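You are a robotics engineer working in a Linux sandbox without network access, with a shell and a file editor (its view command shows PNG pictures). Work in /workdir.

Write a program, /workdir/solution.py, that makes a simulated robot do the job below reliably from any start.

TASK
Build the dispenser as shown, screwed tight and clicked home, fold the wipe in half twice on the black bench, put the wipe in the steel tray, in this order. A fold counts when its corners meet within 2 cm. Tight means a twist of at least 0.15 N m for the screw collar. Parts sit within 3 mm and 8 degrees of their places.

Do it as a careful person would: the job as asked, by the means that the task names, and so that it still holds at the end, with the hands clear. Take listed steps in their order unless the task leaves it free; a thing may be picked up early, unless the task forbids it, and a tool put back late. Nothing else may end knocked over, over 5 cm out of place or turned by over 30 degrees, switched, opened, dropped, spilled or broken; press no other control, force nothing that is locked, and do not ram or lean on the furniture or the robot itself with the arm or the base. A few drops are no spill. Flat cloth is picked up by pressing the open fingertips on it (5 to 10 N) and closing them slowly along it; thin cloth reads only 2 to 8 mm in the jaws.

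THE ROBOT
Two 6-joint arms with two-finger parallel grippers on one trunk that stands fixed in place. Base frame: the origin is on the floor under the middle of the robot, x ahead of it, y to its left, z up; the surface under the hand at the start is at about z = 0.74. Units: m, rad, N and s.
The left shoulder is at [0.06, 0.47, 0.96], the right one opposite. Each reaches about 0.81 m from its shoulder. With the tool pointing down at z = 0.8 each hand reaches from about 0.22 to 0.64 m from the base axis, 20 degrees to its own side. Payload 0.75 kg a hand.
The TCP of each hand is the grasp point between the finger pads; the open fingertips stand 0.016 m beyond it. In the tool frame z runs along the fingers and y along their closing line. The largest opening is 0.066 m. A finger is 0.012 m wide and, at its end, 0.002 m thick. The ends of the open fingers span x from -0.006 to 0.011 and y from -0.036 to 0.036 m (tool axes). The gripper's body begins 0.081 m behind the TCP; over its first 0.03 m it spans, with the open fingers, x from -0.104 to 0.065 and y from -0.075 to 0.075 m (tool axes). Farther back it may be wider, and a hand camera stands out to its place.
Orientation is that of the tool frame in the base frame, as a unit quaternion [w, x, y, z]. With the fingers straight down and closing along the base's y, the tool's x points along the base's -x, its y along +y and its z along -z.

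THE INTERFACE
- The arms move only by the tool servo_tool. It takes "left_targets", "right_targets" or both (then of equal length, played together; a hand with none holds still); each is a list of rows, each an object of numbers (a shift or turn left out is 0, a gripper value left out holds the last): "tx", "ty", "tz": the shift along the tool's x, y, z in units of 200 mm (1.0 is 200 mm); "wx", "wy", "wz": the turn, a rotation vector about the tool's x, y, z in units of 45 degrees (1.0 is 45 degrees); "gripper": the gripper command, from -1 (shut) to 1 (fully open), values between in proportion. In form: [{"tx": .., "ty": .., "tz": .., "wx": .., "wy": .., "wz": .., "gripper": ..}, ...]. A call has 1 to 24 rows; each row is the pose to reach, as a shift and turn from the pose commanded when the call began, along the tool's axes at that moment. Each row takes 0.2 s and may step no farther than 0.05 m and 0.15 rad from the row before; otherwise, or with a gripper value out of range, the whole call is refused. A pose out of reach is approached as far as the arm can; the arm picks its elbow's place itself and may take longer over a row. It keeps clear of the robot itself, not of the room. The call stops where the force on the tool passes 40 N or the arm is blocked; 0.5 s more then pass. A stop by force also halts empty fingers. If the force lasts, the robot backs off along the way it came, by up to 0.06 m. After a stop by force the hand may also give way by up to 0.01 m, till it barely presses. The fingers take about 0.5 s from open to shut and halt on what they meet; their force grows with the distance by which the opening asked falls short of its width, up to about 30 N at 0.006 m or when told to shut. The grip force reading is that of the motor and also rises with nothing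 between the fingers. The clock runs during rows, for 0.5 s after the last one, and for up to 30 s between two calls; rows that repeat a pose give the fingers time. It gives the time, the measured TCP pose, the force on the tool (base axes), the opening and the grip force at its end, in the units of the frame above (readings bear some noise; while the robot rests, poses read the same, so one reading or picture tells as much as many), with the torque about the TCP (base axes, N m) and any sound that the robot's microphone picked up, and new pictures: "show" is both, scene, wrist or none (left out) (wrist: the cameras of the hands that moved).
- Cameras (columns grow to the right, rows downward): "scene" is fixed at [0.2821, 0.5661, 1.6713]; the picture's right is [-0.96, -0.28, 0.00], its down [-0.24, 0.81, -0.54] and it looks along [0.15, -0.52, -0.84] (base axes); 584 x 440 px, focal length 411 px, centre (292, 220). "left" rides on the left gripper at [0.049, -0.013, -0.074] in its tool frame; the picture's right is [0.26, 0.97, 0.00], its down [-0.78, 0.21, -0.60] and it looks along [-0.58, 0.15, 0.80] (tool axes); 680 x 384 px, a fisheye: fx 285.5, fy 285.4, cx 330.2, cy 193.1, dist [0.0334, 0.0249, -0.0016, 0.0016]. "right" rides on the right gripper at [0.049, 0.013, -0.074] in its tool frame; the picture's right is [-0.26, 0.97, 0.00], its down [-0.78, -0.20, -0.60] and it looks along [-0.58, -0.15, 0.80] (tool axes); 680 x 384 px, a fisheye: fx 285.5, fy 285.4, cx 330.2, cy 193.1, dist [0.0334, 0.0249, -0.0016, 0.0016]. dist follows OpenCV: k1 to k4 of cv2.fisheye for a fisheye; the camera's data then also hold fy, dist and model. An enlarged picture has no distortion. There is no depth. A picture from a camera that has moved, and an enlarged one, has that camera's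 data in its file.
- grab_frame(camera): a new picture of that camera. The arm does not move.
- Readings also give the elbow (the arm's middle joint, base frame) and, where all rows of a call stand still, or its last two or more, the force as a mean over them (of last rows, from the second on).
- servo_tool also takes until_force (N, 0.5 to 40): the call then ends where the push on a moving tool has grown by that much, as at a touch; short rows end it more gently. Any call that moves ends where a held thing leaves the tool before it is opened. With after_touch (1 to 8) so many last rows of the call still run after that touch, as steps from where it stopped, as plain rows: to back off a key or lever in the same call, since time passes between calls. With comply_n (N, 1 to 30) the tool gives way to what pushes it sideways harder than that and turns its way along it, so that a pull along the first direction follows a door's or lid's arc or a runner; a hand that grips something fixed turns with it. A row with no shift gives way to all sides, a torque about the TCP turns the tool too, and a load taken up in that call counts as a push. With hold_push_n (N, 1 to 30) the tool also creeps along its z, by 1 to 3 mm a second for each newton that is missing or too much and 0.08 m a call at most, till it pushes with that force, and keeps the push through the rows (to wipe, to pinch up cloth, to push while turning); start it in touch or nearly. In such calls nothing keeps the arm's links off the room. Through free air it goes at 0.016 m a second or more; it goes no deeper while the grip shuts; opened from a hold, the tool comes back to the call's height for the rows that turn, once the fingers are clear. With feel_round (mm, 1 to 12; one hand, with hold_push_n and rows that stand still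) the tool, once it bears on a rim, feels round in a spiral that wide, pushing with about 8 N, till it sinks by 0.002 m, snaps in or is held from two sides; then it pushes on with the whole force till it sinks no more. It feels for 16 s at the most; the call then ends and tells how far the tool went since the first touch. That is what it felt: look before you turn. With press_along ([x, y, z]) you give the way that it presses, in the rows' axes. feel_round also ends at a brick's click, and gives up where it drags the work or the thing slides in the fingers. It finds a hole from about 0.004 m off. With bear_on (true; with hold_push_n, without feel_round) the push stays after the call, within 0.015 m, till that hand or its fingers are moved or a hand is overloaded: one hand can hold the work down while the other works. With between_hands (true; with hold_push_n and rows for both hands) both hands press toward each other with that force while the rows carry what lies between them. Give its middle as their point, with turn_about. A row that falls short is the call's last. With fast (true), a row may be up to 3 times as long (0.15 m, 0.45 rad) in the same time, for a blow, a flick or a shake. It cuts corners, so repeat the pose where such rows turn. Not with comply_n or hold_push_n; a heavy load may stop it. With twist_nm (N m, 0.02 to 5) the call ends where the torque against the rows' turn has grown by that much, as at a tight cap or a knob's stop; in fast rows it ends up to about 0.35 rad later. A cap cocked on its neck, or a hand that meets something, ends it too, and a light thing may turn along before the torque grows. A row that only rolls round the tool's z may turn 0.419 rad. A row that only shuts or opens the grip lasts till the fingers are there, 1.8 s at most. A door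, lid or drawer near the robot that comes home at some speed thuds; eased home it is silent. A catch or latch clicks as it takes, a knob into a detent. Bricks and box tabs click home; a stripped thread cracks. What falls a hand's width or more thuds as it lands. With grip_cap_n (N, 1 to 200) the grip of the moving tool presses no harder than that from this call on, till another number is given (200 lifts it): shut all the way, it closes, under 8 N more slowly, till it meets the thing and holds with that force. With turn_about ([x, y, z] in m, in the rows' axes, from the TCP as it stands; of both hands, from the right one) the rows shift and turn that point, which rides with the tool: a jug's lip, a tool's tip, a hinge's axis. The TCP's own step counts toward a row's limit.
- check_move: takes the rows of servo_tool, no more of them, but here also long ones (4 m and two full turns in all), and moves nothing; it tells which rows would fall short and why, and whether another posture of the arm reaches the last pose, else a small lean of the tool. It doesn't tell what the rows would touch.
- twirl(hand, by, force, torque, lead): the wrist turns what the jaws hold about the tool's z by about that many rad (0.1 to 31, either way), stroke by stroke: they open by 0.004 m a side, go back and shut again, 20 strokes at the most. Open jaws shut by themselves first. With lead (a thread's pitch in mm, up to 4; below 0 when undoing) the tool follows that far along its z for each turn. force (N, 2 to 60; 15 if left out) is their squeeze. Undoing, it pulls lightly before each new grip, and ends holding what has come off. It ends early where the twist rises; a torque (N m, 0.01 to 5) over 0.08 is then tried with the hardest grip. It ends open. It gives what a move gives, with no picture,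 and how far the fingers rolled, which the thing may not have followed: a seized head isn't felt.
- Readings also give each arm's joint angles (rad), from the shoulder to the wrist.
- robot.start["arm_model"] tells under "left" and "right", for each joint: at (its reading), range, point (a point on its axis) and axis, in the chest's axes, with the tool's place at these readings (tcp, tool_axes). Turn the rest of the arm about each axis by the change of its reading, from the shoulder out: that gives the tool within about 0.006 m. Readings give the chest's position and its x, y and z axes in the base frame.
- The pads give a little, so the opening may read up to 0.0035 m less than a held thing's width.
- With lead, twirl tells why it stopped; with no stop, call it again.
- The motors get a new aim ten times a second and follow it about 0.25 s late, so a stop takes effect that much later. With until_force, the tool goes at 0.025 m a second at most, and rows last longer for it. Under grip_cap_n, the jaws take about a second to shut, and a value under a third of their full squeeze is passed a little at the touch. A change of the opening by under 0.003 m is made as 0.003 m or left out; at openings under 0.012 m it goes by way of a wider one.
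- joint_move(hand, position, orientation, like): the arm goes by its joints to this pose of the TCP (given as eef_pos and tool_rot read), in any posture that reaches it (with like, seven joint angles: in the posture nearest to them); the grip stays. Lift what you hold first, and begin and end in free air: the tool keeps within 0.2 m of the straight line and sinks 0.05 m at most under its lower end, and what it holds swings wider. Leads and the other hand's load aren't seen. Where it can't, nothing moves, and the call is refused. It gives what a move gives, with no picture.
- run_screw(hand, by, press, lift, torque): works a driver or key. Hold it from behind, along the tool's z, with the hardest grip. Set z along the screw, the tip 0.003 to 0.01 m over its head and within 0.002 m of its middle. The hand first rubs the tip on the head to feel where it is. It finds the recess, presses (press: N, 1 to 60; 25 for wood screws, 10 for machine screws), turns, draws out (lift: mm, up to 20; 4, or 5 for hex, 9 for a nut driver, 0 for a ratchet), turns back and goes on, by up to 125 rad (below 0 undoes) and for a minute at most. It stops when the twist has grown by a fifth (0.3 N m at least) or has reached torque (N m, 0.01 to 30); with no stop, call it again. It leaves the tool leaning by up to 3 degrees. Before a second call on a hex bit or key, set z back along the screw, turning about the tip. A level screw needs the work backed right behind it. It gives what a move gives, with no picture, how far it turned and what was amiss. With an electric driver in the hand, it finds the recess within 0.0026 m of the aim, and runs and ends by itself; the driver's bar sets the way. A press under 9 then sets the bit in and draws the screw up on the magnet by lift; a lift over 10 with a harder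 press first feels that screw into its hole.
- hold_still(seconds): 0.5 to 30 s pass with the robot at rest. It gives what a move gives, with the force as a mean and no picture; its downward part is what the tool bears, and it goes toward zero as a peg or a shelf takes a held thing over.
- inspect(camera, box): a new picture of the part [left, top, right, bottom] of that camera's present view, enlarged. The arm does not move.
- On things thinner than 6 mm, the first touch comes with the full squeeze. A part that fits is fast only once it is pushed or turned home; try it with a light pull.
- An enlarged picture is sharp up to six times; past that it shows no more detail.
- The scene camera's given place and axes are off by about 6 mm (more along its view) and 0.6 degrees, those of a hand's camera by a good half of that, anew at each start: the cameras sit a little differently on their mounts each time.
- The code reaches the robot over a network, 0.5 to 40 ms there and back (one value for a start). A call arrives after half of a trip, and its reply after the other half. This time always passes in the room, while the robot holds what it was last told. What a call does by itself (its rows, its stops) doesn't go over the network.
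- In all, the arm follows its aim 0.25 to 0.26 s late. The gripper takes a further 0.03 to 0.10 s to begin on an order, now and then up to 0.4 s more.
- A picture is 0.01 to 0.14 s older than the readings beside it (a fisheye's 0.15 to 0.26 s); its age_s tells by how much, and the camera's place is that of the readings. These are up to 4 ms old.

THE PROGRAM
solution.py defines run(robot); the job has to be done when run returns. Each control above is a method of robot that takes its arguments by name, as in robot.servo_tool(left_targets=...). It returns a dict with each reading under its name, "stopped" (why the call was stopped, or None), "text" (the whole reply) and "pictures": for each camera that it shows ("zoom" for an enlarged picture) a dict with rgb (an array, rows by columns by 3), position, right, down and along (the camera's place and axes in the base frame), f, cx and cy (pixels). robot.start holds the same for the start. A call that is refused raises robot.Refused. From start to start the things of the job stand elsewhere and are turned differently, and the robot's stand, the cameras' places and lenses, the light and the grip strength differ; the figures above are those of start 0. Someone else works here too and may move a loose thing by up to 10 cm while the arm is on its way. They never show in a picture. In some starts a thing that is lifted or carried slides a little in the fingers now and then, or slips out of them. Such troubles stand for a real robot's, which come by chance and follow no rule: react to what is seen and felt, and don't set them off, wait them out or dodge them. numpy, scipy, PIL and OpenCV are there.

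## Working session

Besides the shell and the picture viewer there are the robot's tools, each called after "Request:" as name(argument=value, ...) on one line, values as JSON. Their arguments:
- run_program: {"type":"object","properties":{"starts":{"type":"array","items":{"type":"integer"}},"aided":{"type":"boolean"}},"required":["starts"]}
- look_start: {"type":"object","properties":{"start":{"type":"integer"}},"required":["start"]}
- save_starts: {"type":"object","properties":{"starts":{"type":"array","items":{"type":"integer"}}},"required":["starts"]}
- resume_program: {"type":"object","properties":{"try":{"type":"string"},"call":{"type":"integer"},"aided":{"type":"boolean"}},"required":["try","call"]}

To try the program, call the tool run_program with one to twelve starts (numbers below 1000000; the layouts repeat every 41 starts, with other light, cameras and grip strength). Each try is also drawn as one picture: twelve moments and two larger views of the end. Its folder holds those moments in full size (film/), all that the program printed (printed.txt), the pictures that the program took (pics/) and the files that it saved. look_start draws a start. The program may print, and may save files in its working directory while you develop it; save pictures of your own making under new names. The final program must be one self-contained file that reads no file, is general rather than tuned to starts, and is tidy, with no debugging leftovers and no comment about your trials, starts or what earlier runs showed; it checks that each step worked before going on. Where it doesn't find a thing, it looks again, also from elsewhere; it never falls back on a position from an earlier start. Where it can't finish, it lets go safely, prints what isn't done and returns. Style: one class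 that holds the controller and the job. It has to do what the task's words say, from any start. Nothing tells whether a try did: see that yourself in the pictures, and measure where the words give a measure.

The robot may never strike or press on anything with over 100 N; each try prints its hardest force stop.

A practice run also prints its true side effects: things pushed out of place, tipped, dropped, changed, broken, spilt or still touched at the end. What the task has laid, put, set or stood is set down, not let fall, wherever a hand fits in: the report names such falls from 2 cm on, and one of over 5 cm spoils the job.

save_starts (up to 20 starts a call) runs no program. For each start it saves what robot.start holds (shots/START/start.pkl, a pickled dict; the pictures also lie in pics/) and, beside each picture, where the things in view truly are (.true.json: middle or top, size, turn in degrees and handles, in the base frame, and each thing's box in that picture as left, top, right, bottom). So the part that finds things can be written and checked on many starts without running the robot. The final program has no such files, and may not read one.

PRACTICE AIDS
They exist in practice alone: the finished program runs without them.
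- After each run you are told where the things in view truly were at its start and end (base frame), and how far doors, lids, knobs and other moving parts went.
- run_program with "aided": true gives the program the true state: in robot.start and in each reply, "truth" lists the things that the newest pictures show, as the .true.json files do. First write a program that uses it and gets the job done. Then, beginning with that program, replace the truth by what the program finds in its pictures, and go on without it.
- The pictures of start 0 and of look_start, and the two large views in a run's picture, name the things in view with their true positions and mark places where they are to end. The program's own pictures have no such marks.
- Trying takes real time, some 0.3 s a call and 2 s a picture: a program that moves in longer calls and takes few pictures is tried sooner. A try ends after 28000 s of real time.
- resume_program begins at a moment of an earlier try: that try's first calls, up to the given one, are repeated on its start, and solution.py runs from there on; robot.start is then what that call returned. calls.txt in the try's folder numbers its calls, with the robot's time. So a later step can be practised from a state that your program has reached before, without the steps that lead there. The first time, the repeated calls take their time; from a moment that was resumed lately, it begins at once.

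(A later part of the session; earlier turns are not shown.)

```bash
cd /workdir; cat src/30_vision.py src/40_survey.py
```

```text
    # ------------------------------------------------------------------ cameras

    def make_view(self, arm, picture):
        """A hand camera's picture with the readings that belong to it."""
        q = self.backward(arm, self.given_pose(picture) @ inverse(arm.mount))
        return Record(arm=arm, q=q, width=arm.width, rgb=picture['rgb'] * arm.balance, dist=picture.get('dist'),
                      focal=np.array([picture['f'], picture.get('fy', picture['f'])]),
                      centre=np.array([picture['cx'], picture['cy']]) - 0.5, pose=self.camera(arm, q))

    def look(self, arm, points=None):
        """A picture from the resting hand, enlarged round these points if any are given."""
        if not arm.rested:
            self.call('hold_still', seconds=0.5)
            arm.rested = True
        if points is None:
            return self.make_view(arm, self.robot.grab_frame(camera=arm.name)['pictures'][arm.name])
        whole = self.imagine(arm, self.tool(arm))
        limit = np.array(whole.rgb.shape[1::-1])
        pixels = np.clip(self.project(whole, points), 0, limit)
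        half = np.clip(np.ptp(pixels, axis=0).max() / 2 + 18, 56, limit[1] / 2)
        middle = np.clip((pixels.min(0) + pixels.max(0)) / 2, half, limit - half)
        reply = self.robot.inspect(camera=arm.name, box=np.r_[middle - half, middle + half].round().tolist())
        return self.make_view(arm, reply['pictures']['zoom'])

    def imagine(self, arm, T):
        """The geometry of the view that the hand would have at this pose."""
        q = self.joints(arm, T)
        return Record(**{**vars(arm.lens), 'q': q, 'width': arm.width, 'pose': self.camera(arm, q)})

    @staticmethod
    def white_balance(rgb):
        """Gains that take the colour cast out of a picture of mostly grey things."""
        pixels = rgb[(rgb.min(2) > 35) & (rgb.max(2) < 160)].astype(np.float32)
        return 1 / np.median(pixels / pixels.mean(1, keepdims=True), axis=0)

    def camera(self, arm, q=None, errors=None):
        """Where the hand's camera truly is."""
        errors = arm.errors if errors is None else errors
        return self.tool(arm, q, errors) @ turned(shifted(arm.mount, errors[9:12]), errors[12:15])

    @staticmethod
    def project(view, points):
        p = apply(inverse(view.pose), points)
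        if view.dist is None:
            return p[..., :2] / np.maximum(p[..., 2:], 1e-6) * view.focal + view.centre
        angle = np.arctan2(norm(p[..., :2]), p[..., 2])
        bent = angle * np.polyval([*view.dist[::-1], 1.0], angle ** 2)
        return unit(p[..., :2]) * bent[..., None] * view.focal + view.centre

    @staticmethod
    def rays(view, pixels):
        """Directions (base axes) in which these pixels look."""
        p = (np.asarray(pixels, float) - view.centre) / view.focal
        if view.dist is None:
            angle = np.arctan(norm(p))
        else:
            table = np.linspace(0, 1.5, 600)
            angle = np.interp(norm(p), table * np.polyval([*view.dist[::-1], 1.0], table ** 2), table)
        local = np.concatenate([unit(p) * np.sin(angle)[..., None], np.cos(angle)[..., None]], axis=-1)
        return local @ view.pose[:3, :3].T

    def on_plane(self, view, pixels, height):
        rays, eye = self.rays(view, pixels), view.pose[:3, 3]
        return eye + rays * ((height - eye[2]) / np.minimum(rays[..., 2:], -0.02))

    def in_sight(self, view, points, margin=3):
        """Which points lie in the picture and not behind the hand's own fingers."""
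        pixels = self.project(view, points)
        rows, columns = view.rgb.shape[:2]
        seen = np.all((pixels > margin) & (pixels < np.array([columns, rows]) - 1 - margin), axis=-1)
        seen &= unit(points - view.pose[:3, 3]) @ view.pose[:3, 2] > np.cos(1.08)
        to_tool = inverse(self.tool(view.arm, view.q))
        local, eye = apply(to_tool, points), apply(to_tool, view.pose[:3, 3])
        for side in (1, -1):
            for planes in FINGER_FACES:
                mirror, gap = np.array([1, side, 1]), Y * view.width / 2
                seen &= ~pierces(planes, local * mirror - gap, eye * mirror - gap, skin=-0.001)
        return seen

    @staticmethod
    def tint(rgb, hue):
        """How strongly (0 to 1) pixels have a hue, given as (degrees, tolerance)."""
        hsv = cv2.cvtColor(np.asarray(rgb, np.float32), cv2.COLOR_RGB2HSV)
        near = np.clip(2 - np.abs(wrap(hsv[..., 0] - hue[0], 360)) / hue[1] * 1.5, 0, 1)
        return near * hsv[..., 1] * hsv[..., 2] / (hsv[..., 2] + 15)

    # ------------------------------------------------------------------ fitting shapes to pictures

    def edges(self, view, form, T, others=(), count=130):
        """Visible edge points of a shape, their tangents (both in its frame), and which of them outline it."""
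        eye = apply(inverse(T), view.pose[:3, 3])
        axes = turn(swing(Z, unit(form.middle - eye)))
        spacing = 2 * np.pi * form.size / count
        pieces = []
        for body in form.bodies:
            flat = (body - eye) @ axes
            hull = cv2.convexHull((flat[:, :2] / flat[:, 2:] * 1000).astype(np.float32), returnPoints=False)[:, 0]
            pieces.append(resample(body[hull], spacing))
        pieces += [resample(line, spacing) for line in form.lines + form.sunk]
        source = np.concatenate([np.full(len(points), i) for i, (points, _) in enumerate(pieces)])
        points, tangents = (np.vstack(each) for each in zip(*pieces))
        seen, outline = np.ones(len(points), bool), source < len(form.bodies)
        for i, planes in enumerate(form.faces):
            seen &= ~pierces(planes, points, eye)
            outline &= (source == i) | ~pierces(planes, points, eye, skin=-0.0003, behind=1.0)
        if form.sunk:
            height, radius = form.mouth
            through = points + (eye - points) * ((height - points[:, 2]) / (eye[2] - points[:, 2]))[:, None]
            sunk = source >= len(form.bodies) + len(form.lines)
            seen[sunk] = (norm(through[sunk, :2]) < radius) & (eye[2] > height)
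        placed = apply(T, points)
        seen &= self.in_sight(view, placed)
        for other, place in others:
            local = inverse(place)
            for planes in other.faces:
                seen &= ~pierces(planes, apply(local, placed), apply(local, view.pose[:3, 3]))
        return Record(points=points[seen], tangents=tangents[seen], outline=outline[seen], source=source[seen])

    def edge_pixels(self, view, edges, T):
        """Where edge points fall in the picture, and their normals, which point outward on the outline."""
        pixels = self.project(view, apply(T, edges.points))
        along = unit(self.project(view, apply(T, edges.points + edges.tangents * 1e-4)) - pixels)
        return pixels, np.c_[along[:, 1], -along[:, 0]]

    def search(self, view, form, guesses, reach, others=()):
        """Slide each guessed pose over the picture, by up to reach; give the one that meets the edges best."""
        eye = view.pose[:3, 3]
        scale = view.focal[0] / norm(apply(guesses[0], form.middle) - eye)
        shrink = min(1.0, 1 / (scale * max(0.0005, reach / 30)))
        small = cv2.resize(view.rgb, None, fx=shrink, fy=shrink, interpolation=cv2.INTER_AREA)
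        small = cv2.GaussianBlur(small, (0, 0), 0.7)
        span = int(np.ceil(reach * scale * shrink))
        fields = self.edge_directions(small)
        if form.hue:
            tint = self.tint(small, form.hue)
            slope = np.dstack([cv2.Sobel(tint, -1, 1, 0), cv2.Sobel(tint, -1, 0, 1)]) / 8
            fields = np.dstack([fields, -slope / (norm(slope)[..., None] + 0.04)])
        fields = np.pad(fields, ((span + 1, span + 1), (span + 1, span + 1), (0, 0)))
        best = (-np.inf, guesses[0])
        for T in guesses:
            edges = self.edges(view, form, T, others, count=80)
            if len(edges.points) < 12:
                continue
            pixels, normals = self.edge_pixels(view, edges, T)
            weights = np.c_[normals[:, 0] ** 2 - normals[:, 1] ** 2, 2 * normals[:, 0] * normals[:, 1]]
            if form.hue:
                weights = np.c_[weights * ~edges.outline[:, None], 2 * normals * edges.outline[:, None]]
            total = np.zeros((2 * span + 1, 2 * span + 1), np.float32)
            for (u, v), weight in zip(np.round((pixels + 0.5) * shrink + 0.5).astype(int), weights.astype(np.float32)):
                total += fields[v:v + 2 * span + 1, u:u + 2 * span + 1] @ weight
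            score = total.max() / (len(pixels) + 10)
            if score > best[0]:
                v, u = np.unravel_index(total.argmax(), total.shape)
                middle = apply(T, form.middle)
                ray = self.rays(view, self.project(view, middle) + (np.array([u, v]) - span) / shrink)
                best = (score, shifted(T, eye + ray * norm(middle - eye) - middle))
        return best[1]

    @staticmethod
    def edge_directions(image, contrast=3.0):
        """Edge strength (0 to 1) times the cosine and sine of twice the edge normal's angle."""
        gx, gy = cv2.Sobel(image, -1, 1, 0) / 8, cv2.Sobel(image, -1, 0, 1) / 8
        field = np.dstack([(gx * gx - gy * gy).mean(2), (2 * gx * gy).mean(2)])
        return field / (norm(field)[..., None] + contrast ** 2)

    @staticmethod
    def find_edges(view, pixels, normals, window):
        """For each edge point: how far along its normal (pixels) the picture shows an edge, and how clearly."""
        if not hasattr(view, 'smooth'):
            view.smooth = cv2.GaussianBlur(view.rgb, (0, 0), 1.0 if view.dist is None else 0.6)
        offsets = np.arange(-np.ceil(window) - 1.5, np.ceil(window) + 1.6, 0.5)
        colours = 0
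        for aside in (-1.5, 0, 1.5):
            grid = (pixels + aside * normals[:, ::-1] * [1, -1])[:, None] + offsets[:, None] * normals[:, None]
            colours += cv2.remap(view.smooth, grid.astype(np.float32), None, cv2.INTER_LINEAR,
                                 borderMode=cv2.BORDER_REPLICATE) / 3
        slope = norm(colours[:, 2:] - colours[:, :-2]) / np.sqrt(3)
        clear = slope / (slope + 3.0)
        before, here, after = slope[:, :-2], slope[:, 1:-1], slope[:, 2:]
        clear = clear[:, 1:-1] * ((here >= before) & (here > after))
        offsets = offsets[2:-2]
        pick = np.arange(len(pixels)), (clear * np.exp(-0.5 * (offsets / window) ** 2)).argmax(1)
        curve = np.minimum(before[pick] - 2 * here[pick] + after[pick], -1e-6)
        return offsets[pick[1]] + 0.5 * np.clip((before[pick] - after[pick]) / (2 * curve), -0.5, 0.5), clear[pick]

    def fit(self, views, form, guess, spread, start=None, axes=np.eye(3), others=()):
        """Refine a pose on the edges in the views.

        spread holds the guess's standard deviations along and about the given axes. The result tells which
        share of the shape's visible edges the pictures bear out.
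        """
        T = guess if start is None else start
        both = np.kron(np.eye(2), axes)
        prior = both @ np.diag(1 / np.square(spread)) @ both.T
        for slack in (0.002, 0.0015, 0.001, 0.0007, 0.0005, 0.0004):
            middle = apply(T, form.middle)
            effects, misses, clears, windows = [], [], [], []
            for view in views:
                edges = self.edges(view, form, T, others)
                if len(edges.points) < 12:
                    continue
                pixels, normals = self.edge_pixels(view, edges, T)
                window = max(1.5, slack * view.focal[0] / norm(middle - view.pose[:3, 3]))
                miss, clear = self.find_edges(view, pixels, normals, window)
                points = apply(T, edges.points)
                pull = np.array([((self.project(view, points + axis * 1e-4) - pixels) * normals).sum(1) * 1e4
                                 for axis in (X, Y, Z)]).T
                effects.append(np.c_[pull, np.cross(points - middle, pull)])
                misses.append(miss), clears.append(clear), windows.append(np.full(len(miss), window))
            if not effects:
                return Record(pose=T, support=0.0, count=0)
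            effect, miss, clear, window = map(np.concatenate, (effects, misses, clears, windows))
            drift = np.r_[middle - apply(guess, form.middle), turn_vector(T[:3, :3] @ guess[:3, :3].T)]
            step = np.zeros(6)
            for softness in (1.0, 0.5, 0.3, 0.2):
                weight = 0.3 * clear ** 2 / (1 + ((miss - effect @ step) / np.maximum(window * softness, 0.5)) ** 2) ** 2
                step = np.linalg.solve(effect.T @ (effect * weight[:, None]) + prior,
                                       effect.T @ (weight * miss) - prior @ drift)
            T = shifted(turned(T, step[3:], middle), step[:3])
        borne = (clear > 0.3) & (np.abs(miss - effect @ step) < np.maximum(0.8, window * 0.6))
        return Record(pose=T, support=borne.mean(), count=len(miss), firmness=effect.T @ (effect * weight[:, None]),
                      pull=effect.T @ (weight * (miss - effect @ step)))

    # ------------------------------------------------------------------ finding things

    def chart(self, view, origin, cell, counts, height):
        """The picture laid onto a level grid (rows along x), and how well each cell is seen; counts divide by 4."""
        coarse = np.moveaxis(np.mgrid[:counts[0] // 4, :counts[1] // 4], 0, 2) * 4 + 1.5
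        points = np.dstack([origin + coarse * cell, np.full(coarse.shape[:2], height)])
        seen = self.in_sight(view, points.reshape(-1, 3)).reshape(points.shape[:2])
        weight = seen * np.clip(3 * unit(view.pose[:3, 3] - points)[..., 2] - 1.2, 0, 1)
        table = cv2.resize(np.dstack([self.project(view, points), seen, weight]).astype(np.float32), None, fx=4, fy=4)
        image = cv2.remap(view.rgb, table[..., :2].copy(), None, cv2.INTER_LINEAR, borderMode=cv2.BORDER_REPLICATE)
        return image, table[..., 3] * (table[..., 2] > 0.7)

    def slopes(self, views, form, origin, cell, counts, height):
        """Mean over the views of the direction in which the shape's colour, or the brightness, falls off."""
        total, weights = 0, 0.4 * (len(views) > 1) + 1e-3
        width = form.blur / cell
        for view in views:
            image, weight = self.chart(view, origin, cell, counts, height)
            field = self.tint(image, form.hue) if form.hue else 0.6 * np.log(image.mean(2) + 20)
            seen = (weight > 0).astype(np.float32)
            field = cv2.GaussianBlur(field * seen, (0, 0), width) / (cv2.GaussianBlur(seen, (0, 0), width) + 1e-6)
            slope = -np.dstack(np.gradient(field)) * width * 2.5
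            total += slope * (weight / (norm(slope) + 0.15))[..., None]
            weights += weight[..., None]
        return (total / weights).astype(np.float32)

    def candidates(self, form, views, centre, reach, yaws=None, count=1):
        """The likeliest resting poses of a shape within reach (along x and y) of a centre, each with its score."""
        cell = max(0.0015, form.blur / 1.3)
        counts = 4 * np.ceil((np.broadcast_to(reach, 2) + 1.3 * form.size) / (2 * cell)).astype(int)
        origin = np.asarray(centre)[:2] - (counts - 1) * cell / 2
        if yaws is None:
            yaws = np.arange(0, 2 * np.pi / form.sides, 3 * cell / form.size) if form.sides else [0.0]
        fields = {height: self.slopes(views, form, origin, cell, counts, BENCH + height)
                  for height in {loop[0, 2] for loop, _ in form.marks}}
        half = int(max(norm(loop[:, :2]).max() for loop, _ in form.marks) / cell) + 2
        samples = [(*resample(loop, cell / 2), sign) for loop, sign in form.marks]
        scores = []
        for yaw in yaws:
            kernels = {height: np.zeros((2 * half + 1, 2 * half + 1, 2), np.float32) for height in fields}
            for (loop, _), (points, tangents, sign) in zip(form.marks, samples):
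                R = turn(Z * yaw)[:2]
                cells = np.round(points @ R.T / cell).astype(int) + half
                np.add.at(kernels[loop[0, 2]], tuple(cells.T), sign * np.cross(tangents, Z) @ R.T)
            scores.append(sum(cv2.filter2D(fields[height][..., i], -1, kernel[..., i], borderType=cv2.BORDER_CONSTANT)
                              for height, kernel in kernels.items() for i in (0, 1)))
        best = np.max(scores, axis=0) / sum(len(points) for points, _, _ in samples)
        peaks = np.argwhere(best == ndimage.maximum_filter(best, half))
        peaks = peaks[np.all(np.abs(peaks - (counts - 1) / 2) * cell <= reach, axis=1)]
        found = []
        for i, k in sorted(peaks, key=lambda peak: -best[tuple(peak)])[:count]:
            yaw = yaws[np.argmax([score[i, k] for score in scores])]
            found.append(Record(score=best[i, k], pose=pose([*origin + [i * cell, k * cell], BENCH], turn(Z * yaw)) @ form.rest))
        return found

    # ------------------------------------------------------------------ calibration

    def set_place(self, name, T, form=None, spread=(1, 1, 0.0003, 0.002, 0.002, 1)):
        """Take a thing to stand at a new place, known so well beforehand."""
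        self.places[name] = Record(form=form or FORMS[name], pose=T, guess=T, spread=np.array(spread, float))
        return self.places[name]

    def others(self, *names):
        """Shapes and poses of the things that may hide the named ones."""
        return [(place.form, place.pose) for name, place in self.places.items() if name not in names + ('wipe',)]

    def note_sighting(self, view, place, T, firmness, pull=np.zeros(6)):
        """Keep the pose at which a view shows a thing, and how firmly it shows that, in the camera's frame."""
        axes = np.kron(np.eye(2), view.pose[:3, :3])
        loosen = np.linalg.inv(np.eye(6) + firmness * np.square([0.0004] * 3 + [0.01] * 3))
        self.sightings.append(Record(arm=view.arm, q=view.q, place=place, pose=inverse(view.pose) @ T,
                                     firmness=axes.T @ loosen @ firmness @ axes, pull=axes.T @ loosen @ pull))

    def note_bearing(self, view, place, T):
        ray = unit(apply(T, place.form.middle) - view.pose[:3, 3])
        self.note_sighting(view, place, T, np.pad(np.eye(3) - np.outer(ray, ray), (0, 3)) / place.form.blur ** 2)

    def calibrate(self, leniencies=(4, 3)):
        """Adjust the arms' errors and the things' places till all sightings agree as well as they can."""
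        places = list({id(sighting.place): sighting.place for sighting in self.sightings}.values())
        n = len(ARM_ERRORS)
        slots = {id(arm): np.arange(n) + n * i for i, arm in enumerate(self.arms)}
        slots.update({id(place): np.arange(6) + 2 * n + 6 * i for i, place in enumerate(places)})
        for leniency in leniencies:
            prior = 1 / np.concatenate([ARM_ERRORS] * 2 + [place.spread for place in places]) ** 2
            matrix = np.diag(prior)
            vector = -prior * np.concatenate([arm.errors for arm in self.arms]
                                             + [offset(place.guess, place.pose, place.form.middle) for place in places])
            cameras = {}
            for sighting in self.sightings:
                arm, place = sighting.arm, sighting.place
                if id(sighting.q) not in cameras:
                    camera = self.camera(arm, sighting.q)
                    nudged = [self.camera(arm, sighting.q, arm.errors + nudge) for nudge in 1e-4 * np.eye(n)]
                    cameras[id(sighting.q)] = camera, 1e4 * np.array([offset(camera, T) for T in nudged])
                camera, sway = cameras[id(sighting.q)]
                lever = apply(place.pose, place.form.middle) - camera[:3, 3]
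                moved = np.c_[sway[:, :3] + np.cross(sway[:, 3:], lever), sway[:, 3:]]
                effect = np.kron(np.eye(2), camera[:3, :3].T) @ np.c_[-moved.T, np.eye(6)]
                miss = offset(sighting.pose, inverse(camera) @ place.pose, place.form.middle)
                sighting.misfit = np.sqrt(abs(miss @ sighting.firmness @ miss))
                weight = 1 / (1 + (sighting.misfit / leniency) ** 2)
                index = np.r_[slots[id(arm)], slots[id(place)]]
                matrix[np.ix_(index, index)] += weight * effect.T @ sighting.firmness @ effect
                vector[index] += weight * effect.T @ (sighting.pull - sighting.firmness @ miss)
            step = np.linalg.solve(matrix, vector)
            for arm in self.arms:
                arm.errors += step[slots[id(arm)]]
            for place in places:
                shift, rotation = step[slots[id(place)]].reshape(2, 3)
                place.pose = shifted(turned(place.pose, rotation, apply(place.pose, place.form.middle)), shift)

    def recalibrate(self, views, leniencies):
        self.calibrate(leniencies)
        for view in views:
            view.pose = self.camera(view.arm, view.q)

    def rough_calibration(self, views):
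        """Calibrate on what stands out in single pictures: the coloured parts and the wipe's corners."""
        for name in ('bottle', 'collar', 'sleeve', 'cover'):
            hits = [(view, hit) for view in views if view.arm is self.left
                    for hit in self.candidates(FORMS[name], [view], *PARTS_AREA) if hit.score > 0.5]
            groups = [[(view, hit) for view, hit in hits if norm((hit.pose - one.pose)[:3, 3]) < 0.06] for _, one in hits]
            group = max(groups, key=lambda members: sum(hit.score for _, hit in members), default=[])
            if len(group) > 1:
                place = self.set_place(name, pose(group[0][1].pose[:3, 3]))
                for view, hit in group:
                    self.note_bearing(view, place, pose(hit.pose[:3, 3]))
        wipe = self.candidates(FORMS['wipe'], [view for view in views if view.arm is self.right], *WIPE_AREA)[0]
        for i in range(4):
            guess = wipe.pose @ turned(pose((-0.152, -0.152, 0)), Z * i * np.pi / 2, np.zeros(3))
            place = self.set_place(f'corner {i}', guess, FORMS['corner'])
            for view in views:
                for hit in self.candidates(place.form, [view], guess[:3, 3], 0.05, azimuth(guess[:, 0]) + np.arange(-2, 3) * 0.12):
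                    if hit.score > 0.45:
                        self.note_bearing(view, place, hit.pose)
        self.recalibrate(views, (30, 10, 4, 2, 2))

    def locate(self, name, views, area):
        """Find a thing at rest in the area; tells whether the views bear it out."""
        form = FORMS[name]
        spread = (0.01, 0.01, 0.002, 0.03, 0.03, 0.1) if name == 'pump' else (0.01, 0.01, 0.0003, 0.002, 0.002, 0.1)
        others = self.others(name)
        best = Record(merit=0.75, pose=None)
        for hit in self.candidates(form, views, *area, count=4):
            middle = apply(hit.pose, form.middle)
            if 2 * hit.score + 0.9 > best.merit and not any(depth_in(other, T, middle) > -0.004 for other, T in others):
                fit = self.fit(views, form, hit.pose, spread, others=others)
                merit = 2 * hit.score + fit.support * fit.count / (fit.count + 60)
                if merit > best.merit:
                    best = Record(merit=merit, guess=hit.pose, pose=fit.pose)
        if best.pose is not None:
            self.set_place(name, best.guess, spread=(1, 1, *spread[2:5], 1)).pose = best.pose
        self.note('locate', name, best.merit, best.pose is not None and best.pose[:3, 3])  # dev
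        return best.pose is not None

    def fine_calibration(self, views):
        """Calibrate on the edges of all that has been located."""
        self.sightings = []
        for view in views:
            for name, place in self.places.items():
                if name not in ('leaflet', 'tray') and self.in_sight(view, apply(place.pose, [place.form.middle]))[0]:
                    fit = self.fit([view], place.form, place.pose, [0.003] * 3 + [0.01] * 3, others=self.others(name))
                    if fit.support > 0.55 and fit.count > 30:
                        self.note_sighting(view, place, fit.pose, 0.1 * fit.firmness, 0.1 * fit.pull)
        self.recalibrate(views, (8, 4, 3))

    def tour(self, arm, stations):
        """Pictures from a number of stations over the bench."""
        views = []
        for *position, yaw, lean, toward in stations:
            self.travel(arm, pose(position, downward(yaw, lean, toward)), OPENING)
            views.append(self.look(arm))
        return views

    def survey(self):
        """Calibrate both arms and find everything on the bench."""
        left, right = self.arms
        self.park(right)
        near = self.tour(left, STATIONS['left'])
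        self.park(left)
        far = self.tour(right, STATIONS['right'])
        self.park(right)
        self.interpret(near, far)

    def interpret(self, near, far):
        self.rough_calibration(near + far)
        self.locate('leaflet', near + far, LEAFLET_AREA)
        for group in (('bottle', 'collar', 'sleeve', 'cover'), ('stand', 'nest', 'dish', 'pump')):
            for name in group:
                self.places.pop(name, None)
                self.locate(name, near, PARTS_AREA)
            self.fine_calibration(near + far)
        self.locate('tray', far, TRAY_AREA)
        self.ground = faces(np.array([place.pose[:2, 3] for name, place in self.places.items() if name in (*STEPS, 'nest', 'stand')]))

    def park(self, arm):
        self.travel(arm, pose((0.35, arm.shoulder[1], 0.98), downward(0)), OPENING)
```

```bash
cd /workdir; cat src/50_plan.py; cat dev/util.py; cat tools/build.py tools/off.py
```

```text
    # ------------------------------------------------------------------ keeping clear

    def obstacles(self, *spared):
        """Points on all that stands on the bench, but for the named things."""
        return np.vstack([ROBOT_STAND] + [apply(T, form.skin) for form, T in self.others(*spared) if form.bodies])

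    @staticmethod
    def hand_points(T, opening):
        return apply(T, np.vstack([PALM_SKIN] + [(FINGER_SKIN + Y * opening / 2) * [1, side, 1] for side in (1, -1)]))

    def clearance(self, arm, T, opening, cloud, held=None):
        """Least room between the points and the arm at this pose, with what it holds; the palm keeps 8 mm more."""
        local = apply(inverse(T), cloud)
        local = local[norm(local + Z * 0.07) < 0.21]
        beside = local[norm(local + Z * 0.03) < 0.11]
        beside[:, 1] = np.abs(beside[:, 1]) - opening / 2
        tests = [(planes, local, 0.008) for planes in PALM_FACES] + [(planes, beside, 0) for planes in FINGER_FACES]
        rooms = [(points @ planes[:, :3].T + planes[:, 3]).max(1).min() - more for planes, points, more in tests if len(points)]
        if held and len(local):
            inside, corners = apply(inverse(held.pose), local), held.form.corners
            rooms.append(np.maximum(corners.min(0) - inside, inside - corners.max(0)).max(1).min())
            rooms.append(apply(T @ held.pose, corners)[:, 2].min() - BENCH)
        q = self.joints(arm, T)
        forearm = -heading(q[0]) * np.sin(q[1] + q[2]) - Z * np.cos(q[1] + q[2])
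        high = cloud[cloud[:, 2] > BENCH + 0.06] - apply(T, -Z * arm.lengths[2])
        rooms.append(norm(high - np.outer(np.clip(high @ forearm, 0, arm.lengths[1]), forearm)).min() - 0.045)
        return min(0.04, apply(T, np.vstack(PALM))[:, 2].min() - BENCH - 0.006, *rooms)

    def travel(self, arm, goal, opening=None):
        """Go to a pose in free air, over what stands in the way."""
        self.anchor(arm)
        other = self.left if arm is self.right else self.right
        start, cloud = self.tool(arm), np.vstack([self.obstacles(), self.hand_points(self.tool(other), other.width)])
        width = arm.width if opening is None else max(arm.width, opening)
        wanted = min(0.02, *[self.clearance(arm, T, width, cloud, arm.held) - 0.003 for T in (start, goal)])
        top = max(start[2, 3], goal[2, 3])
        detours = [[]] + [[shifted(T, Z * (top + rise - T[2, 3]) - X * back * (T[0, 3] > 0.45)) for T in (start, goal)]
                          for rise, back in ((0, 0), (0.04, 0), (0.08, 0), (0.04, 0.06), (0.12, 0), (0.12, 0.08))]
        best = (-np.inf, None)
        for detour in detours:
            stops = [start] + [T for T in detour if min(norm((T - end)[:3, 3]) for end in (start, goal)) > 0.004] + [goal]
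            path = np.vstack([self.line(arm, b, a) for a, b in zip(stops, stops[1:])])
            poses = [self.tool(arm, q) for q in path]
            room = min(self.clearance(arm, T, width, cloud, arm.held) - 0.05 * max(0, self.strain(arm, T) - 1.2) for T in poses)
            if room > best[0]:
                best = (room, path)
            if room >= wanted:
                break
        return self.drive([(arm, best[1], opening)], relax=True)

    def effort(self, arm, T, opening, cloud, rise):
        """Cost of coming down to a pose from so far above it; infinite if the arm can't or would hit something."""
        above = shifted(T, Z * rise)
        strain = max(self.strain(arm, T), self.strain(arm, above))
        if strain >= 1:
            return np.inf
        room = min(self.clearance(arm, shifted(T, Z * up), opening, cloud) for up in {0, min(0.012, rise), rise})
        return np.inf if room < 0.0005 else 2 * strain ** 2 + 0.005 / room

    # ------------------------------------------------------------------ choosing grasps

    @staticmethod
    def grasp(height, roll, pitch):
        """The tool's pose in a part's frame: across its diameter at a height, pitched away from its axis."""
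        R = turn(Z * roll) @ turn(Y * pitch) @ downward(0)
        return pose(Z * height - R @ PAD, R)

    @staticmethod
    def off_bench(T, opening):
        """The pose, raised if the fingertips would come too near the bench."""
        tips = apply(T, block((-1, 9), (-500 * opening - 2, 500 * opening + 2), (16,)))
        return shifted(T, Z * max(0, BENCH + 0.003 - tips[:, 2].min()))

    def plan_transfer(self, arm, name, grip, source, targets, rise, upright):
        """The best way to take a part from its pose to one of the target poses, or None.

        upright tells how much it matters that the tool stays near the part's axis.
        """
        height, span = grip
        opening, cloud = min(OPENING, span + 0.015), self.obstacles(name)
        level = azimuth(source[2, :3]) if abs(source[2, 2]) < 0.98 else azimuth(source[:3, :3].T @ (source[:3, 3] - arm.shoulder))
        options = []
        for pitch in np.radians(np.arange(-150, 151, 10)):
            end_on = 0.8 * np.exp(-((pitch - 0.5) / 0.22) ** 2)     # seen along its axis, a part's tilt doesn't show
            for roll in level + np.arange(24) * np.pi / 12:
                T = self.off_bench(source @ self.grasp(height, roll, pitch), opening)
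                if T[2, 2] < -0.6 and self.strain(arm, T) < 1:
                    twist = abs(self.joints(arm, T)[5] - arm.q[5])
                    cost = upright * pitch ** 2 + end_on + np.arccos(-T[2, 2]) ** 2 + 3 * T[2, 1] ** 2 + 0.04 * twist
                    options.append((cost, roll, pitch, T))
        best, ends = Record(cost=np.inf), {}
        for cost, roll, pitch, T in sorted(options, key=lambda option: option[0]):
            if cost < best.cost:
                cost += self.effort(arm, T, opening, cloud, 0.05)
            if cost >= best.cost:
                continue
            key = (roll if name == 'bottle' else 0.0, pitch)
            if key not in ends:
                poses = [target @ self.grasp(height, *key) for target in targets]
                ends[key] = [(self.effort(arm, end, opening, cloud, rise), end) for end in poses if end[2, 2] < -0.3]
            for effort, end in ends[key]:
                total = cost + effort + 0.04 * np.abs(self.joints(arm, end) - self.joints(arm, T))[3:].sum()
                if total < best.cost:
                    best = Record(cost=total, start=T, end=end, pitch=pitch, point=Z * height, span=span, opening=opening)
        return best if best.cost < np.inf else None
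import pickle,time,traceback
np.set_printoptions(precision=4,suppress=True,linewidth=200)
NAMES=dict(bottle='dispenser bottle',pump='dispenser pump',sleeve='travel lock sleeve',collar='screw collar',dish='pump dish',cover='dust cover',wipe='wipe',tray='steel tray',stand='pump stand')
KNOWN=('clock','left_','right_','chest','stops so far','left joints allow','right joints allow')
class Dev(DispenserJob):
    n=0;calls=0;clock=0;snaps=True
    def __init__(self,robot):
        DispenserJob.__init__(self,robot);self.scene0={k:v for k,v in robot.start['pictures']['scene'].items() if k!='rgb'}
    def call(self,control,**a):
        r=DispenserJob.call(self,control,**a);self.clock=r['clock'];self.calls+=1
        x=[l for l in r['text'].split('\n') if l and not l.startswith(KNOWN)]
        if x:self.note('  !!',control,' | '.join(x))
        return r
    def look(self,*a,**k):
        self.calls+=1;return DispenserJob.look(self,*a,**k)
    def note(self,*w):
        def f(x):
            if isinstance(x,np.ndarray) and x.dtype.kind=='f':return str(np.round(x*1000,1) if abs(x).max()<0.3 else np.round(x,3))
            if isinstance(x,float):return '%.4f'%x
            if isinstance(x,(tuple,list)):return '('+' '.join(map(f,x))+')'
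            return str(x)
        open('log.txt','a').write('%d %.0fs '%(self.calls,self.clock)+' '.join(map(f,w))+'\n')
    def trace(self,tag,view,form,fit,guess,others=()):
        self.note(tag,'sup %.2f n %d'%(fit.support,fit.count),offset(guess,fit.pose,form.middle),'at',apply(fit.pose,form.middle),'#%d'%self.n)
        im=view.rgb[...,::-1].clip(0,255).astype(np.uint8).copy();e=self.edges(view,form,fit.pose,others)
        for p in self.project(view,apply(fit.pose,e.points)):cv2.circle(im,tuple(np.round(p*16).astype(int).tolist()),22,(255,0,255),-1,cv2.LINE_AA,4)
        cv2.imwrite('t%02d_%s.jpg'%(self.n,tag.replace(' ','_')),im)
        pickle.dump(dict(view={**vars(view),'arm':view.arm.name,'smooth':None,'rgb':cv2.imencode('.jpg',view.rgb.clip(0,255).astype(np.uint8),[1,96])[1]},errors=view.arm.errors.copy(),guess=guess,fit=vars(fit),others=[([k for k in FORMS if FORMS[k] is f][0],T) for f,T in others]),open('t%02d.pkl'%self.n,'wb'));self.n+=1
    def snap(self,tag,c,size):
        sc=self.scene0;C=self.given_pose(sc);self.calls+=1
        d=apply(inverse(C),c);u=np.clip(sc['cx']+sc['f']*d[0]/d[2],20,564);v=np.clip(sc['cy']+sc['f']*d[1]/d[2],20,420);h=size/d[2]*sc['f']
        r=self.robot.inspect(camera='scene',box=[float(x) for x in(max(0,u-h*1.33),max(0,v-h),min(584,u+h*1.33),min(440,v+h))])
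        cv2.imwrite('t%02d_%s.jpg'%(self.n,tag),r['pictures']['zoom']['rgb'][...,::-1]);self.n+=1
        return {k:t for t in r.get('truth',[]) for k in NAMES if NAMES[k]==t['name']}
    def probe(self,name,tag):
        if tag=='slipped':
            T=self.snap(name+'_'+tag,self.tool(self.left)[:3,3],0.15);self.note('TRUTH slipped',self.tool(self.left)[:3,3],T.get(name));return
        if name in('bottle','pump') and tag!='done':return
        T=self.snap(name+'_'+tag,self.places['nest'].pose[:3,3]+Z*0.085,0.075)
        if 'bottle' in T:
            b=np.array(T['bottle']['centre']);self.note('TRUTH',name,tag,'bottle',b,T['bottle']['tilt'],T['bottle']['yaw'],*[(k,np.array(T[k]['centre'])-b,T[k]['tilt'],T[k]['yaw']) for k in STEPS if k in T and k in('pump',name) and k!='bottle' and norm((T[k]['centre']-b)[:2])<0.03],'#%d'%(self.n-1))
    def save(self,tag):
        keep={k:v for k,v in vars(self).items() if k!='robot'}
        class P(pickle.Pickler):
            def persistent_id(s,o):
                if isinstance(o,Record):
                    for k in FORMS:
                        if FORMS[k] is o:return k
        P(open('state_%s.pkl'%tag,'wb')).dump(keep);self.note('SAVED',tag)
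    @classmethod
    def load(cls,robot,data):
        import io
        class U(pickle.Unpickler):
            def persistent_load(s,k):return FORMS[k]
        j=cls.__new__(cls);vars(j).update(U(io.BytesIO(data)).load());j.robot=robot;return j
import sys,glob
s=''.join(open(f).read() for f in sorted(glob.glob('/workdir/src/*.py')))
open('/workdir/tools/core.py','w').write(s)
for d in sys.argv[1:]: s+='\n\n'+open(f'/workdir/dev/{d}.py').read()
open('/workdir/solution.py','w').write(s)
compile(s,'solution.py','exec')
import sys,pickle,json,time; sys.path.insert(0,'/workdir/tools')
import core
from core import *
np.set_printoptions(precision=4,suppress=True,linewidth=200)
def job(path):
    st=pickle.load(open(path,'rb'));return DispenserJob(Record(start=st))
def draw(j,view,items,scale=1,im=None,others=()):
    if im is None: im=cv2.resize(view.rgb[...,::-1].clip(0,255).astype(np.uint8),None,fx=scale,fy=scale,interpolation=cv2.INTER_AREA if scale<1 else cv2.INTER_CUBIC).copy()
    for form,T in items:
        e=j.edges(view,form,T,others)
        if not len(e.points):continue
        px,n=j.edge_pixels(view,e,T)
        for p,o in zip(px,e.outline): cv2.circle(im,tuple(np.round(((p+.5)*scale-.5)*16).astype(int).tolist()),14,(0,255,255) if o else (255,0,255),-1,cv2.LINE_AA,4)
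    return im
def grid(ims,cols,out):
    ims=list(ims);h=max(i.shape[0] for i in ims);w=max(i.shape[1] for i in ims)
    ims=[np.pad(i,((0,h-i.shape[0]),(0,w-i.shape[1]),(0,0))) for i in ims]
    while len(ims)%cols:ims.append(ims[0]*0)
    cv2.imwrite(out,np.vstack([np.hstack(ims[i:i+cols]) for i in range(0,len(ims),cols)]))
STARTS=[1,2,5,6,8,10,11,12,13,14,16,19]
NAMES=dict(bottle='dispenser bottle',pump='dispenser pump',sleeve='travel lock sleeve',collar='screw collar',dish='pump dish',cover='dust cover',wipe='wipe',tray='steel tray',stand='pump stand',leaflet='dispenser leaflet')
def survey(s,run='010'):
    d=f'/workdir/runs/{run}_start{s}/';j=job(d+'start.pkl');log=pickle.load(open(d+'log.pkl','rb'));T={}
    for l in [j.robot.start]+log:T.update({t['name']:t for t in l['truth']})
    return j,[j.make_view(getattr(j,l['arm']),l['pic']) for l in log],dict({k:T.get(v) for k,v in NAMES.items()},nest=None)
def tview(path):
    """path of a tNN_*.jpg -> job, view, record"""
    import os,glob,io
    d=os.path.dirname(path);j=state(sorted(glob.glob(d+'/state_*.pkl'))[0]);t=pickle.load(open(d+'/'+os.path.basename(path).split('_')[0]+'.pkl','rb'))
    v=Record(**t['view']);del v.smooth;v.arm=getattr(j,v.arm);v.arm.errors=t['errors'];v.rgb=cv2.imdecode(v.rgb,1).astype(np.float32);t['others']=[(FORMS[k],T) for k,T in t['others']];return j,v,t
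def state(path):
    class U(pickle.Unpickler):
        def persistent_load(s,k):return FORMS[k]
    j=DispenserJob.__new__(DispenserJob);vars(j).update(U(open(path,'rb')).load());j.note=j.trace=j.probe=lambda *a:None;return j
```

```bash
cd /workdir; for s in 0 3 5 9 18; do echo "=== $s"; grep -E '!!|WIDTH|SERVO|WIPE (FOLD|hover|END|down)|PLAN|CORNERS|less|GAUGE' runs/020_start$s/log.txt | cut -c1-210; done
```

```text
=== 0
48 74s GAUGE [ 2.   2.1 -0. ]
57 110s CORNERS ((308 124 0) (294 -174 0) (594 -192 0) (606 104 0))
58 114s PLAN 0.5378 5.9650 ((290 70 0) (426 -195 0) (561 -125 0) (424 140 0))
73 155s WIDTH 0.0025 0.0040 TIPS ((312 108 4) (310 -162 2))
74 157s WIDTH 0.0018 0.0014 TIPS ((311 109 40) (309 -160 41))
76 157s less 0.0007
78 162s WIDTH 0.0018 0.0014 TIPS ((266 39 282) (387 -196 282))
89 172s WIPE hover ((289 62 62) (420 -183 54) (410 -203 1) (294 77 1)) 0.8080 0.5000 {} #9
89 172s SERVO ([7.  3.8] [-18.4   0.1])
91 175s WIPE down ((305 74 12) (413 -184 4) (410 -203 1) (294 77 1)) 0.7610 0.5000 {} #10
99 188s WIPE FOLD ((291 71 6) (402 -190 1) (410 -203 1) (294 77 1)) 0.7570 0.5100 {} #13
108 201s CORNERS ((416 132 0) (292 72 0) (410 -202 0) (542 -150 0))
109 204s PLAN 3.9335 2.3758 ((397 115 0) (319 1 0) (445 -84 0) (522 30 0))
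126 243s WIDTH 0.0094 0.0040 TIPS ((407 110 5) (309 64 3))
127 244s WIDTH 0.0086 0.0018 TIPS ((404 110 42) (310 64 36))
129 244s less 0.0013
131 249s WIDTH 0.0083 0.0014 TIPS ((358 121 282) (299 34 283))
142 260s WIPE hover ((315 5 67) (383 -20 1) (398 45 1) (323 9 63)) 0.8210 0.2500 {} #23
142 260s SERVO ([52.4 49.6] [52.4 49.6])
144 262s WIPE down ((383 9 16) (394 -18 1) (407 44 1) (390 13 11)) 0.7770 0.2400 {} #24
152 282s WIPE FOLD ((386 12 8) (395 -18 1) (406 44 1) (404 9 6)) 0.7790 0.2400 {} #27
161 295s CORNERS ((436 136 0) (372 -2 0) (442 -64 0) (544 54 0))
170 318s WIDTH 0.0454 0.0058 TIPS ((293 630 224) (372 7 4))
171 320s WIDTH 0.0454 0.0004 TIPS ((293 630 224) (372 7 42))
=== 3
48 75s GAUGE [ 3.4 -1.9 -0. ]
57 111s CORNERS ((329 129 0) (333 -163 0) (631 -167 0) (623 127 0))
58 114s PLAN 0.6369 4.5895 ((302 47 0) (451 -204 0) (581 -126 0) (432 125 0))
72 150s   !! servo_tool stopped in row 4 (right hand): the held thing left the tool; the commanded pose is now the measured one
75 162s WIDTH 0.0018 0.0022 TIPS ((342 115 1) (349 -151 -1))
76 163s WIDTH 0.0018 0.0022 TIPS ((341 115 38) (346 -150 36))
80 165s less -0.0005
82 170s WIDTH 0.0018 0.0022 TIPS ((280 18 281) (414 -208 277))
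93 181s WIPE hover ((304 42 68) (443 -201 52) (443 -223 1) (293 32 1)) 0.8140 0.5000 {} #9
93 181s SERVO ([-15.5  -8.7] [-17.1 -12.5])
95 183s WIPE down ((304 32 17) (444 -212 3) (446 -223 1) (295 34 1)) 0.7630 0.5100 {} #10
103 196s WIPE FOLD ((297 36 5) (441 -213 2) (444 -224 1) (294 34 1)) 0.7580 0.5200 {} #13
112 209s CORNERS ((415 110 0) (297 36 0) (443 -222 0) (567 -162 0))
113 212s PLAN 2.5393 2.3412 ((389 123 0) (324 0 0) (458 -71 0) (523 53 0))
126 242s   !! servo_tool stopped in row 6 (left hand): the held thing left the tool; the commanded pose is now the measured one
129 248s WIDTH 0.0014 0.0022 TIPS ((407 89 3) (311 24 0))
130 250s WIDTH 0.0014 0.0022 TIPS ((403 90 40) (312 22 35))
134 251s less -0.0019
136 256s WIDTH 0.0014 0.0022 TIPS ((352 128 283) (300 29 281))
147 267s WIPE hover ((320 2 60) (342 -29 8) (321 56 1) (324 3 63)) 0.8190 0.2800 {} #23
147 267s SERVO ([ 0.5 15.1] [ 0.5 15.1])
149 269s WIPE down ((338 10 10) (342 -30 8) (315 64 1) (341 10 13)) 0.7790 0.2800 {} #24
157 283s WIPE FOLD ((324 20 5) (343 -32 8) (296 81 1) (329 20 7)) 0.7790 0.3000 {} #27
166 296s CORNERS ((403 137 0) (301 75 0) (439 -65 0) (503 81 0))
173 308s   !! servo_tool stopped in row 10 (right hand): the held thing left the tool; the commanded pose is now the measured one
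175 311s WIDTH 0.0446 0.0018 TIPS ((292 637 226) (317 76 0))
176 313s WIDTH 0.0446 0.0018 TIPS ((292 637 226) (315 74 34))
181 324s WIDTH 0.0018 TIPS ((293 637 226) (533 -412 220))
189 336s WIPE END ((488 -256 9) (422 -349 5) (401 -247 5) (452 -333 4)) 0.8000 0.2900 {} #34
=== 5
48 74s GAUGE [ 0.8 -2.4 -0. ]
57 111s CORNERS ((361 171 0) (353 -127 0) (651 -141 0) (657 157 0))
58 114s PLAN 0.7771 3.7522 ((457 229 0) (301 -25 0) (430 -104 0) (586 150 0))
73 152s   !! servo_tool stopped in row 12 (right hand): the held thing left the tool; the commanded pose is now the measured one
76 156s WIDTH 0.0017 0.0017 TIPS ((374 158 0) (371 -115 0))
77 157s WIDTH 0.0016 0.0017 TIPS ((373 155 38) (370 -114 36))
81 159s less -0.0008
83 164s WIDTH 0.0016 0.0016 TIPS ((419 236 282) (279 5 279))
94 175s WIPE hover ((452 216 69) (308 -18 54) (308 -32 1) (465 227 1)) 0.8090 0.4600 {} #9
94 175s SERVO ([8. 2.] [ 9.6 -2.8])
96 177s WIPE down ((470 205 22) (321 -30 2) (309 -32 1) (464 227 1)) 0.7630 0.4600 {} #10
103 190s   !! servo_tool stopped in row 20 (right hand): the force on the tool passed its limit at 46 N (the readings are from after the stop); the commanded pose is now the measured one
104 190s WIPE FOLD ((456 214 12) (313 -26 2) (306 -26 1) (467 227 1)) 0.7700 0.4600 {} #13
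114 203s CORNERS ((467 222 0) (309 -26 0) (407 -92 0) (569 174 0))
115 207s PLAN 2.9975 3.1354 ((300 7 0) (378 -82 0) (492 17 0) (415 106 0))
135 250s   !! servo_tool stopped in row 12 (right hand): the held thing left the tool; the commanded pose is now the measured one
138 254s WIDTH 0.0024 0.0020 TIPS ((323 -16 2) (400 -80 2))
139 255s WIDTH 0.0024 0.0020 TIPS ((325 -15 39) (396 -80 40))
143 257s less -0.0049
145 262s WIDTH 0.0024 0.0020 TIPS ((282 -24 286) (343 -97 283))
156 272s WIPE hover ((301 49 1) (312 0 64) (305 3 61) (335 -51 1)) 0.8300 0.2700 {} #23
156 272s SERVO ([  8.  -17.6] [  8.  -17.6])
158 274s WIPE down ((303 51 1) (337 -1 12) (330 1 9) (337 -48 1)) 0.7780 0.2700 {} #24
165 288s   !! servo_tool stopped in row 19 (right hand): the force on the tool passed its limit at 44 N (the readings are from after the stop); the commanded pose is now the measured one
166 288s WIPE FOLD ((303 52 1) (334 -26 4) (319 -26 1) (337 -49 1)) 0.7750 0.2800 {} #27
176 302s CORNERS ((379 123 0) (321 -25 0) (401 -85 0) (489 53 0))
183 314s WIDTH 0.0454 0.0098 TIPS ((295 637 227) (337 -34 0))
184 315s WIDTH 0.0454 0.0095 TIPS ((295 637 227) (337 -34 36))
=== 9
48 75s GAUGE [ 1.5 -0.3 -0. ]
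57 111s CORNERS ((306 208 0) (276 -90 0) (572 -124 0) (602 170 0))
58 114s PLAN 0.6428 4.2066 ((466 222 0) (291 -21 0) (414 -110 0) (589 133 0))
72 152s   !! servo_tool stopped in row 11 (left hand): the held thing left the tool; the commanded pose is now the measured one
75 161s WIDTH 0.0015 0.0034 TIPS ((317 195 1) (288 -71 5))
76 162s WIDTH 0.0015 0.0011 TIPS ((314 193 40) (287 -69 41))
80 164s less 0.0024
82 169s WIDTH 0.0015 0.0011 TIPS ((428 228 281) (272 15 278))
93 180s WIPE hover ((456 217 52) (304 -8 48) (280 -8 1) (465 231 1)) 0.8070 0.5200 {} #9
93 180s SERVO ([-6.1  6.9] [-16.7   4.4])
95 182s WIPE down ((463 219 4) (303 -3 1) (282 -5 1) (466 231 1)) 0.7610 0.5300 {} #10
102 196s   !! servo_tool stopped in row 21 (right hand): the force on the tool passed its limit at 44 N (the readings are from after the stop); the commanded pose is now the measured one
103 196s WIPE FOLD ((456 224 1) (294 -4 2) (281 -9 1) (466 231 1)) 0.7580 0.5300 {} #13
113 209s CORNERS ((463 227 0) (283 -11 0) (399 -101 0) (579 163 0))
114 213s PLAN 1.9883 2.4515 ((331 48 0) (386 -88 0) (526 -30 0) (471 105 0))
135 252s   !! servo_tool stopped in row 9 (left hand): the held thing left the tool; the commanded pose is now the measured one
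138 262s WIDTH 0.0027 0.0027 TIPS ((296 -2 3) (389 -81 6))
139 263s WIDTH 0.0023 0.0023 TIPS ((296 -1 38) (384 -82 43))
143 265s less -0.0018
145 270s WIDTH 0.0023 0.0023 TIPS ((306 22 286) (348 -89 285))
156 280s WIPE hover ((328 47 7) (340 37 56) (335 40 61) (322 24 5)) 0.8080 0.2600 {} #23
156 280s SERVO ([-10.1  -9.6] [-10.1  -9.6])
158 282s WIPE down ((329 47 7) (345 27 9) (339 30 13) (323 23 3)) 0.7660 0.2600 {} #24
165 296s   !! servo_tool stopped in row 18 (right hand): the force on the tool passed its limit at 40 N (the readings are from after the stop); the commanded pose is now the measured one
166 296s WIPE FOLD ((330 49 7) (335 18 4) (330 26 8) (323 22 1)) 0.7660 0.2600 {} #27
176 309s CORNERS ((462 92 0) (334 48 0) (388 -98 0) (510 -42 0))
190 329s   !! servo_tool stopped in row 4 (right hand): the held thing left the tool; the commanded pose is now the measured one
192 338s WIDTH 0.0452 0.0030 TIPS ((296 637 228) (336 32 5))
193 340s WIDTH 0.0452 0.0019 TIPS ((296 637 228) (335 30 38))
198 350s WIDTH 0.0019 TIPS ((296 637 228) (534 -359 222))
205 361s   !! servo_tool stopped in row 16 (right hand): the force on the tool passed its limit at 50 N (the readings are from after the stop); the commanded pose is now the measured one
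206 361s WIPE END ((398 -218 10) (396 -228 13) (396 -224 14) (391 -232 5)) 0.7700 0.2600 {} #34
=== 18
48 74s GAUGE [ 0.6  0.7 -0. ]
57 111s CORNERS ((300 153 0) (306 -145 0) (604 -145 0) (596 155 0))
58 114s PLAN 0.9315 3.9585 ((411 210 0) (267 -51 0) (400 -124 0) (544 137 0))
72 167s   !! servo_tool stopped in row 4 (right hand): the held thing left the tool; the commanded pose is now the measured one
75 173s   !! servo_tool stopped in row 7 (right hand): the held thing left the tool; the commanded pose is now the measured one
78 176s WIDTH 0.0017 0.0017 TIPS ((310 142 1) (318 -127 3))
79 178s WIDTH 0.0017 0.0017 TIPS ((309 141 39) (317 -127 39))
83 180s less 0.0012
85 185s WIDTH 0.0017 0.0013 TIPS ((372 214 282) (245 -21 277))
96 195s WIPE hover ((404 208 60) (274 -43 50) (246 -31 1) (424 207 1)) 0.8070 0.4800 {} #9
96 195s SERVO ([12.5  3.7] [-28.5   7.4])
98 198s WIPE down ((427 198 13) (264 -27 1) (247 -28 0) (426 205 1)) 0.7660 0.4800 {} #10
105 210s   !! servo_tool stopped in row 21 (right hand): the force on the tool passed its limit at 60 N (the readings are from after the stop); the commanded pose is now the measured one
106 210s WIPE FOLD ((435 209 7) (251 -17 2) (239 -9 1) (429 207 1)) 0.7610 0.4800 {} #13
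116 224s CORNERS ((417 212 0) (241 -10 0) (355 -102 0) (527 160 0))
117 228s PLAN 2.7125 2.2847 ((276 18 0) (363 -100 0) (485 -11 0) (399 108 0))
132 268s WIDTH 0.0040 0.0046 TIPS ((257 -5 1) (349 -86 4))
133 270s WIDTH 0.0017 0.0017 TIPS ((257 -6 37) (346 -86 42))
135 270s less -0.0017
137 275s WIDTH 0.0017 0.0013 TIPS ((257 -12 285) (326 -110 284))
148 285s WIPE hover ((256 85 25) (293 9 61) (278 12 57) (269 3 1)) 0.8280 0.2400 {} #23
148 285s SERVO ([ 4.  28.7] [ 4.  28.7])
150 287s WIPE down ((259 87 24) (288 42 6) (272 45 6) (267 6 1)) 0.7780 0.2300 {} #24
158 304s   !! servo_tool stopped in row 20 (right hand): the force on the tool passed its limit at 43 N (the readings are from after the stop); the commanded pose is now the measured one
159 304s WIPE FOLD ((260 93 22) (290 30 4) (273 40 1) (269 2 1)) 0.7720 0.2500 {} #27
169 317s CORNERS ((402 105 0) (262 109 0) (272 -9 0) (436 -7 0))
177 335s WIDTH 0.0449 0.0046 TIPS ((295 635 223) (284 -1 3))
178 337s WIDTH 0.0449 0.0020 TIPS ((295 635 223) (284 -3 38))
```

```bash
cd /workdir; ls runs/020_start9/*.jpg | xargs -n1 basename | tr '\n' ' '; cat tools/mont.py; python tools/mont.py tmp/m.jpg 4 0.55 runs/020_start9/t1[4-9]*.jpg runs/020_start9/t2[0-7]*.jpg
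```

```text
t00_wipe.jpg t01_corner.jpg t02_corner.jpg t03_held.jpg t04_held.jpg t05_top.jpg t06_drag.jpg t07_crease.jpg t08_hover.jpg t09_hover.jpg t10_down.jpg t11_laid.jpg t12_laid.jpg t13_FOLD.jpg t14_wipe.jpg t15_corner.jpg t16_corner.jpg t17_held.jpg t18_held.jpg t19_top.jpg t20_drag.jpg t21_crease.jpg t22_hover.jpg t23_hover.jpg t24_down.jpg t25_laid.jpg t26_laid.jpg t27_FOLD.jpg t28_wipe.jpg t29_corner.jpg t30_held.jpg t31_top.jpg t32_path.jpg t33_laid.jpg t34_END.jpg import sys
from PIL import Image, ImageDraw
def mont(files, out, cols=2, scale=1.0, label=True):
    ims=[Image.open(f).convert('RGB') for f in files]
    ims=[i.resize((int(i.width*scale),int(i.height*scale)),Image.LANCZOS) for i in ims]
    w=max(i.width for i in ims); h=max(i.height for i in ims)
    rows=(len(ims)+cols-1)//cols
    M=Image.new('RGB',(w*cols,h*rows))
    d=ImageDraw.Draw(M)
    for k,i in enumerate(ims):
        M.paste(i,((k%cols)*w,(k//cols)*h))
        if label: d.text(((k%cols)*w+3,(k//cols)*h+3),files[k][-34:],fill=(255,255,0))
    M.save(out)
if __name__=='__main__':
    mont(sys.argv[4:],sys.argv[1],int(sys.argv[2]),float(sys.argv[3]))
```

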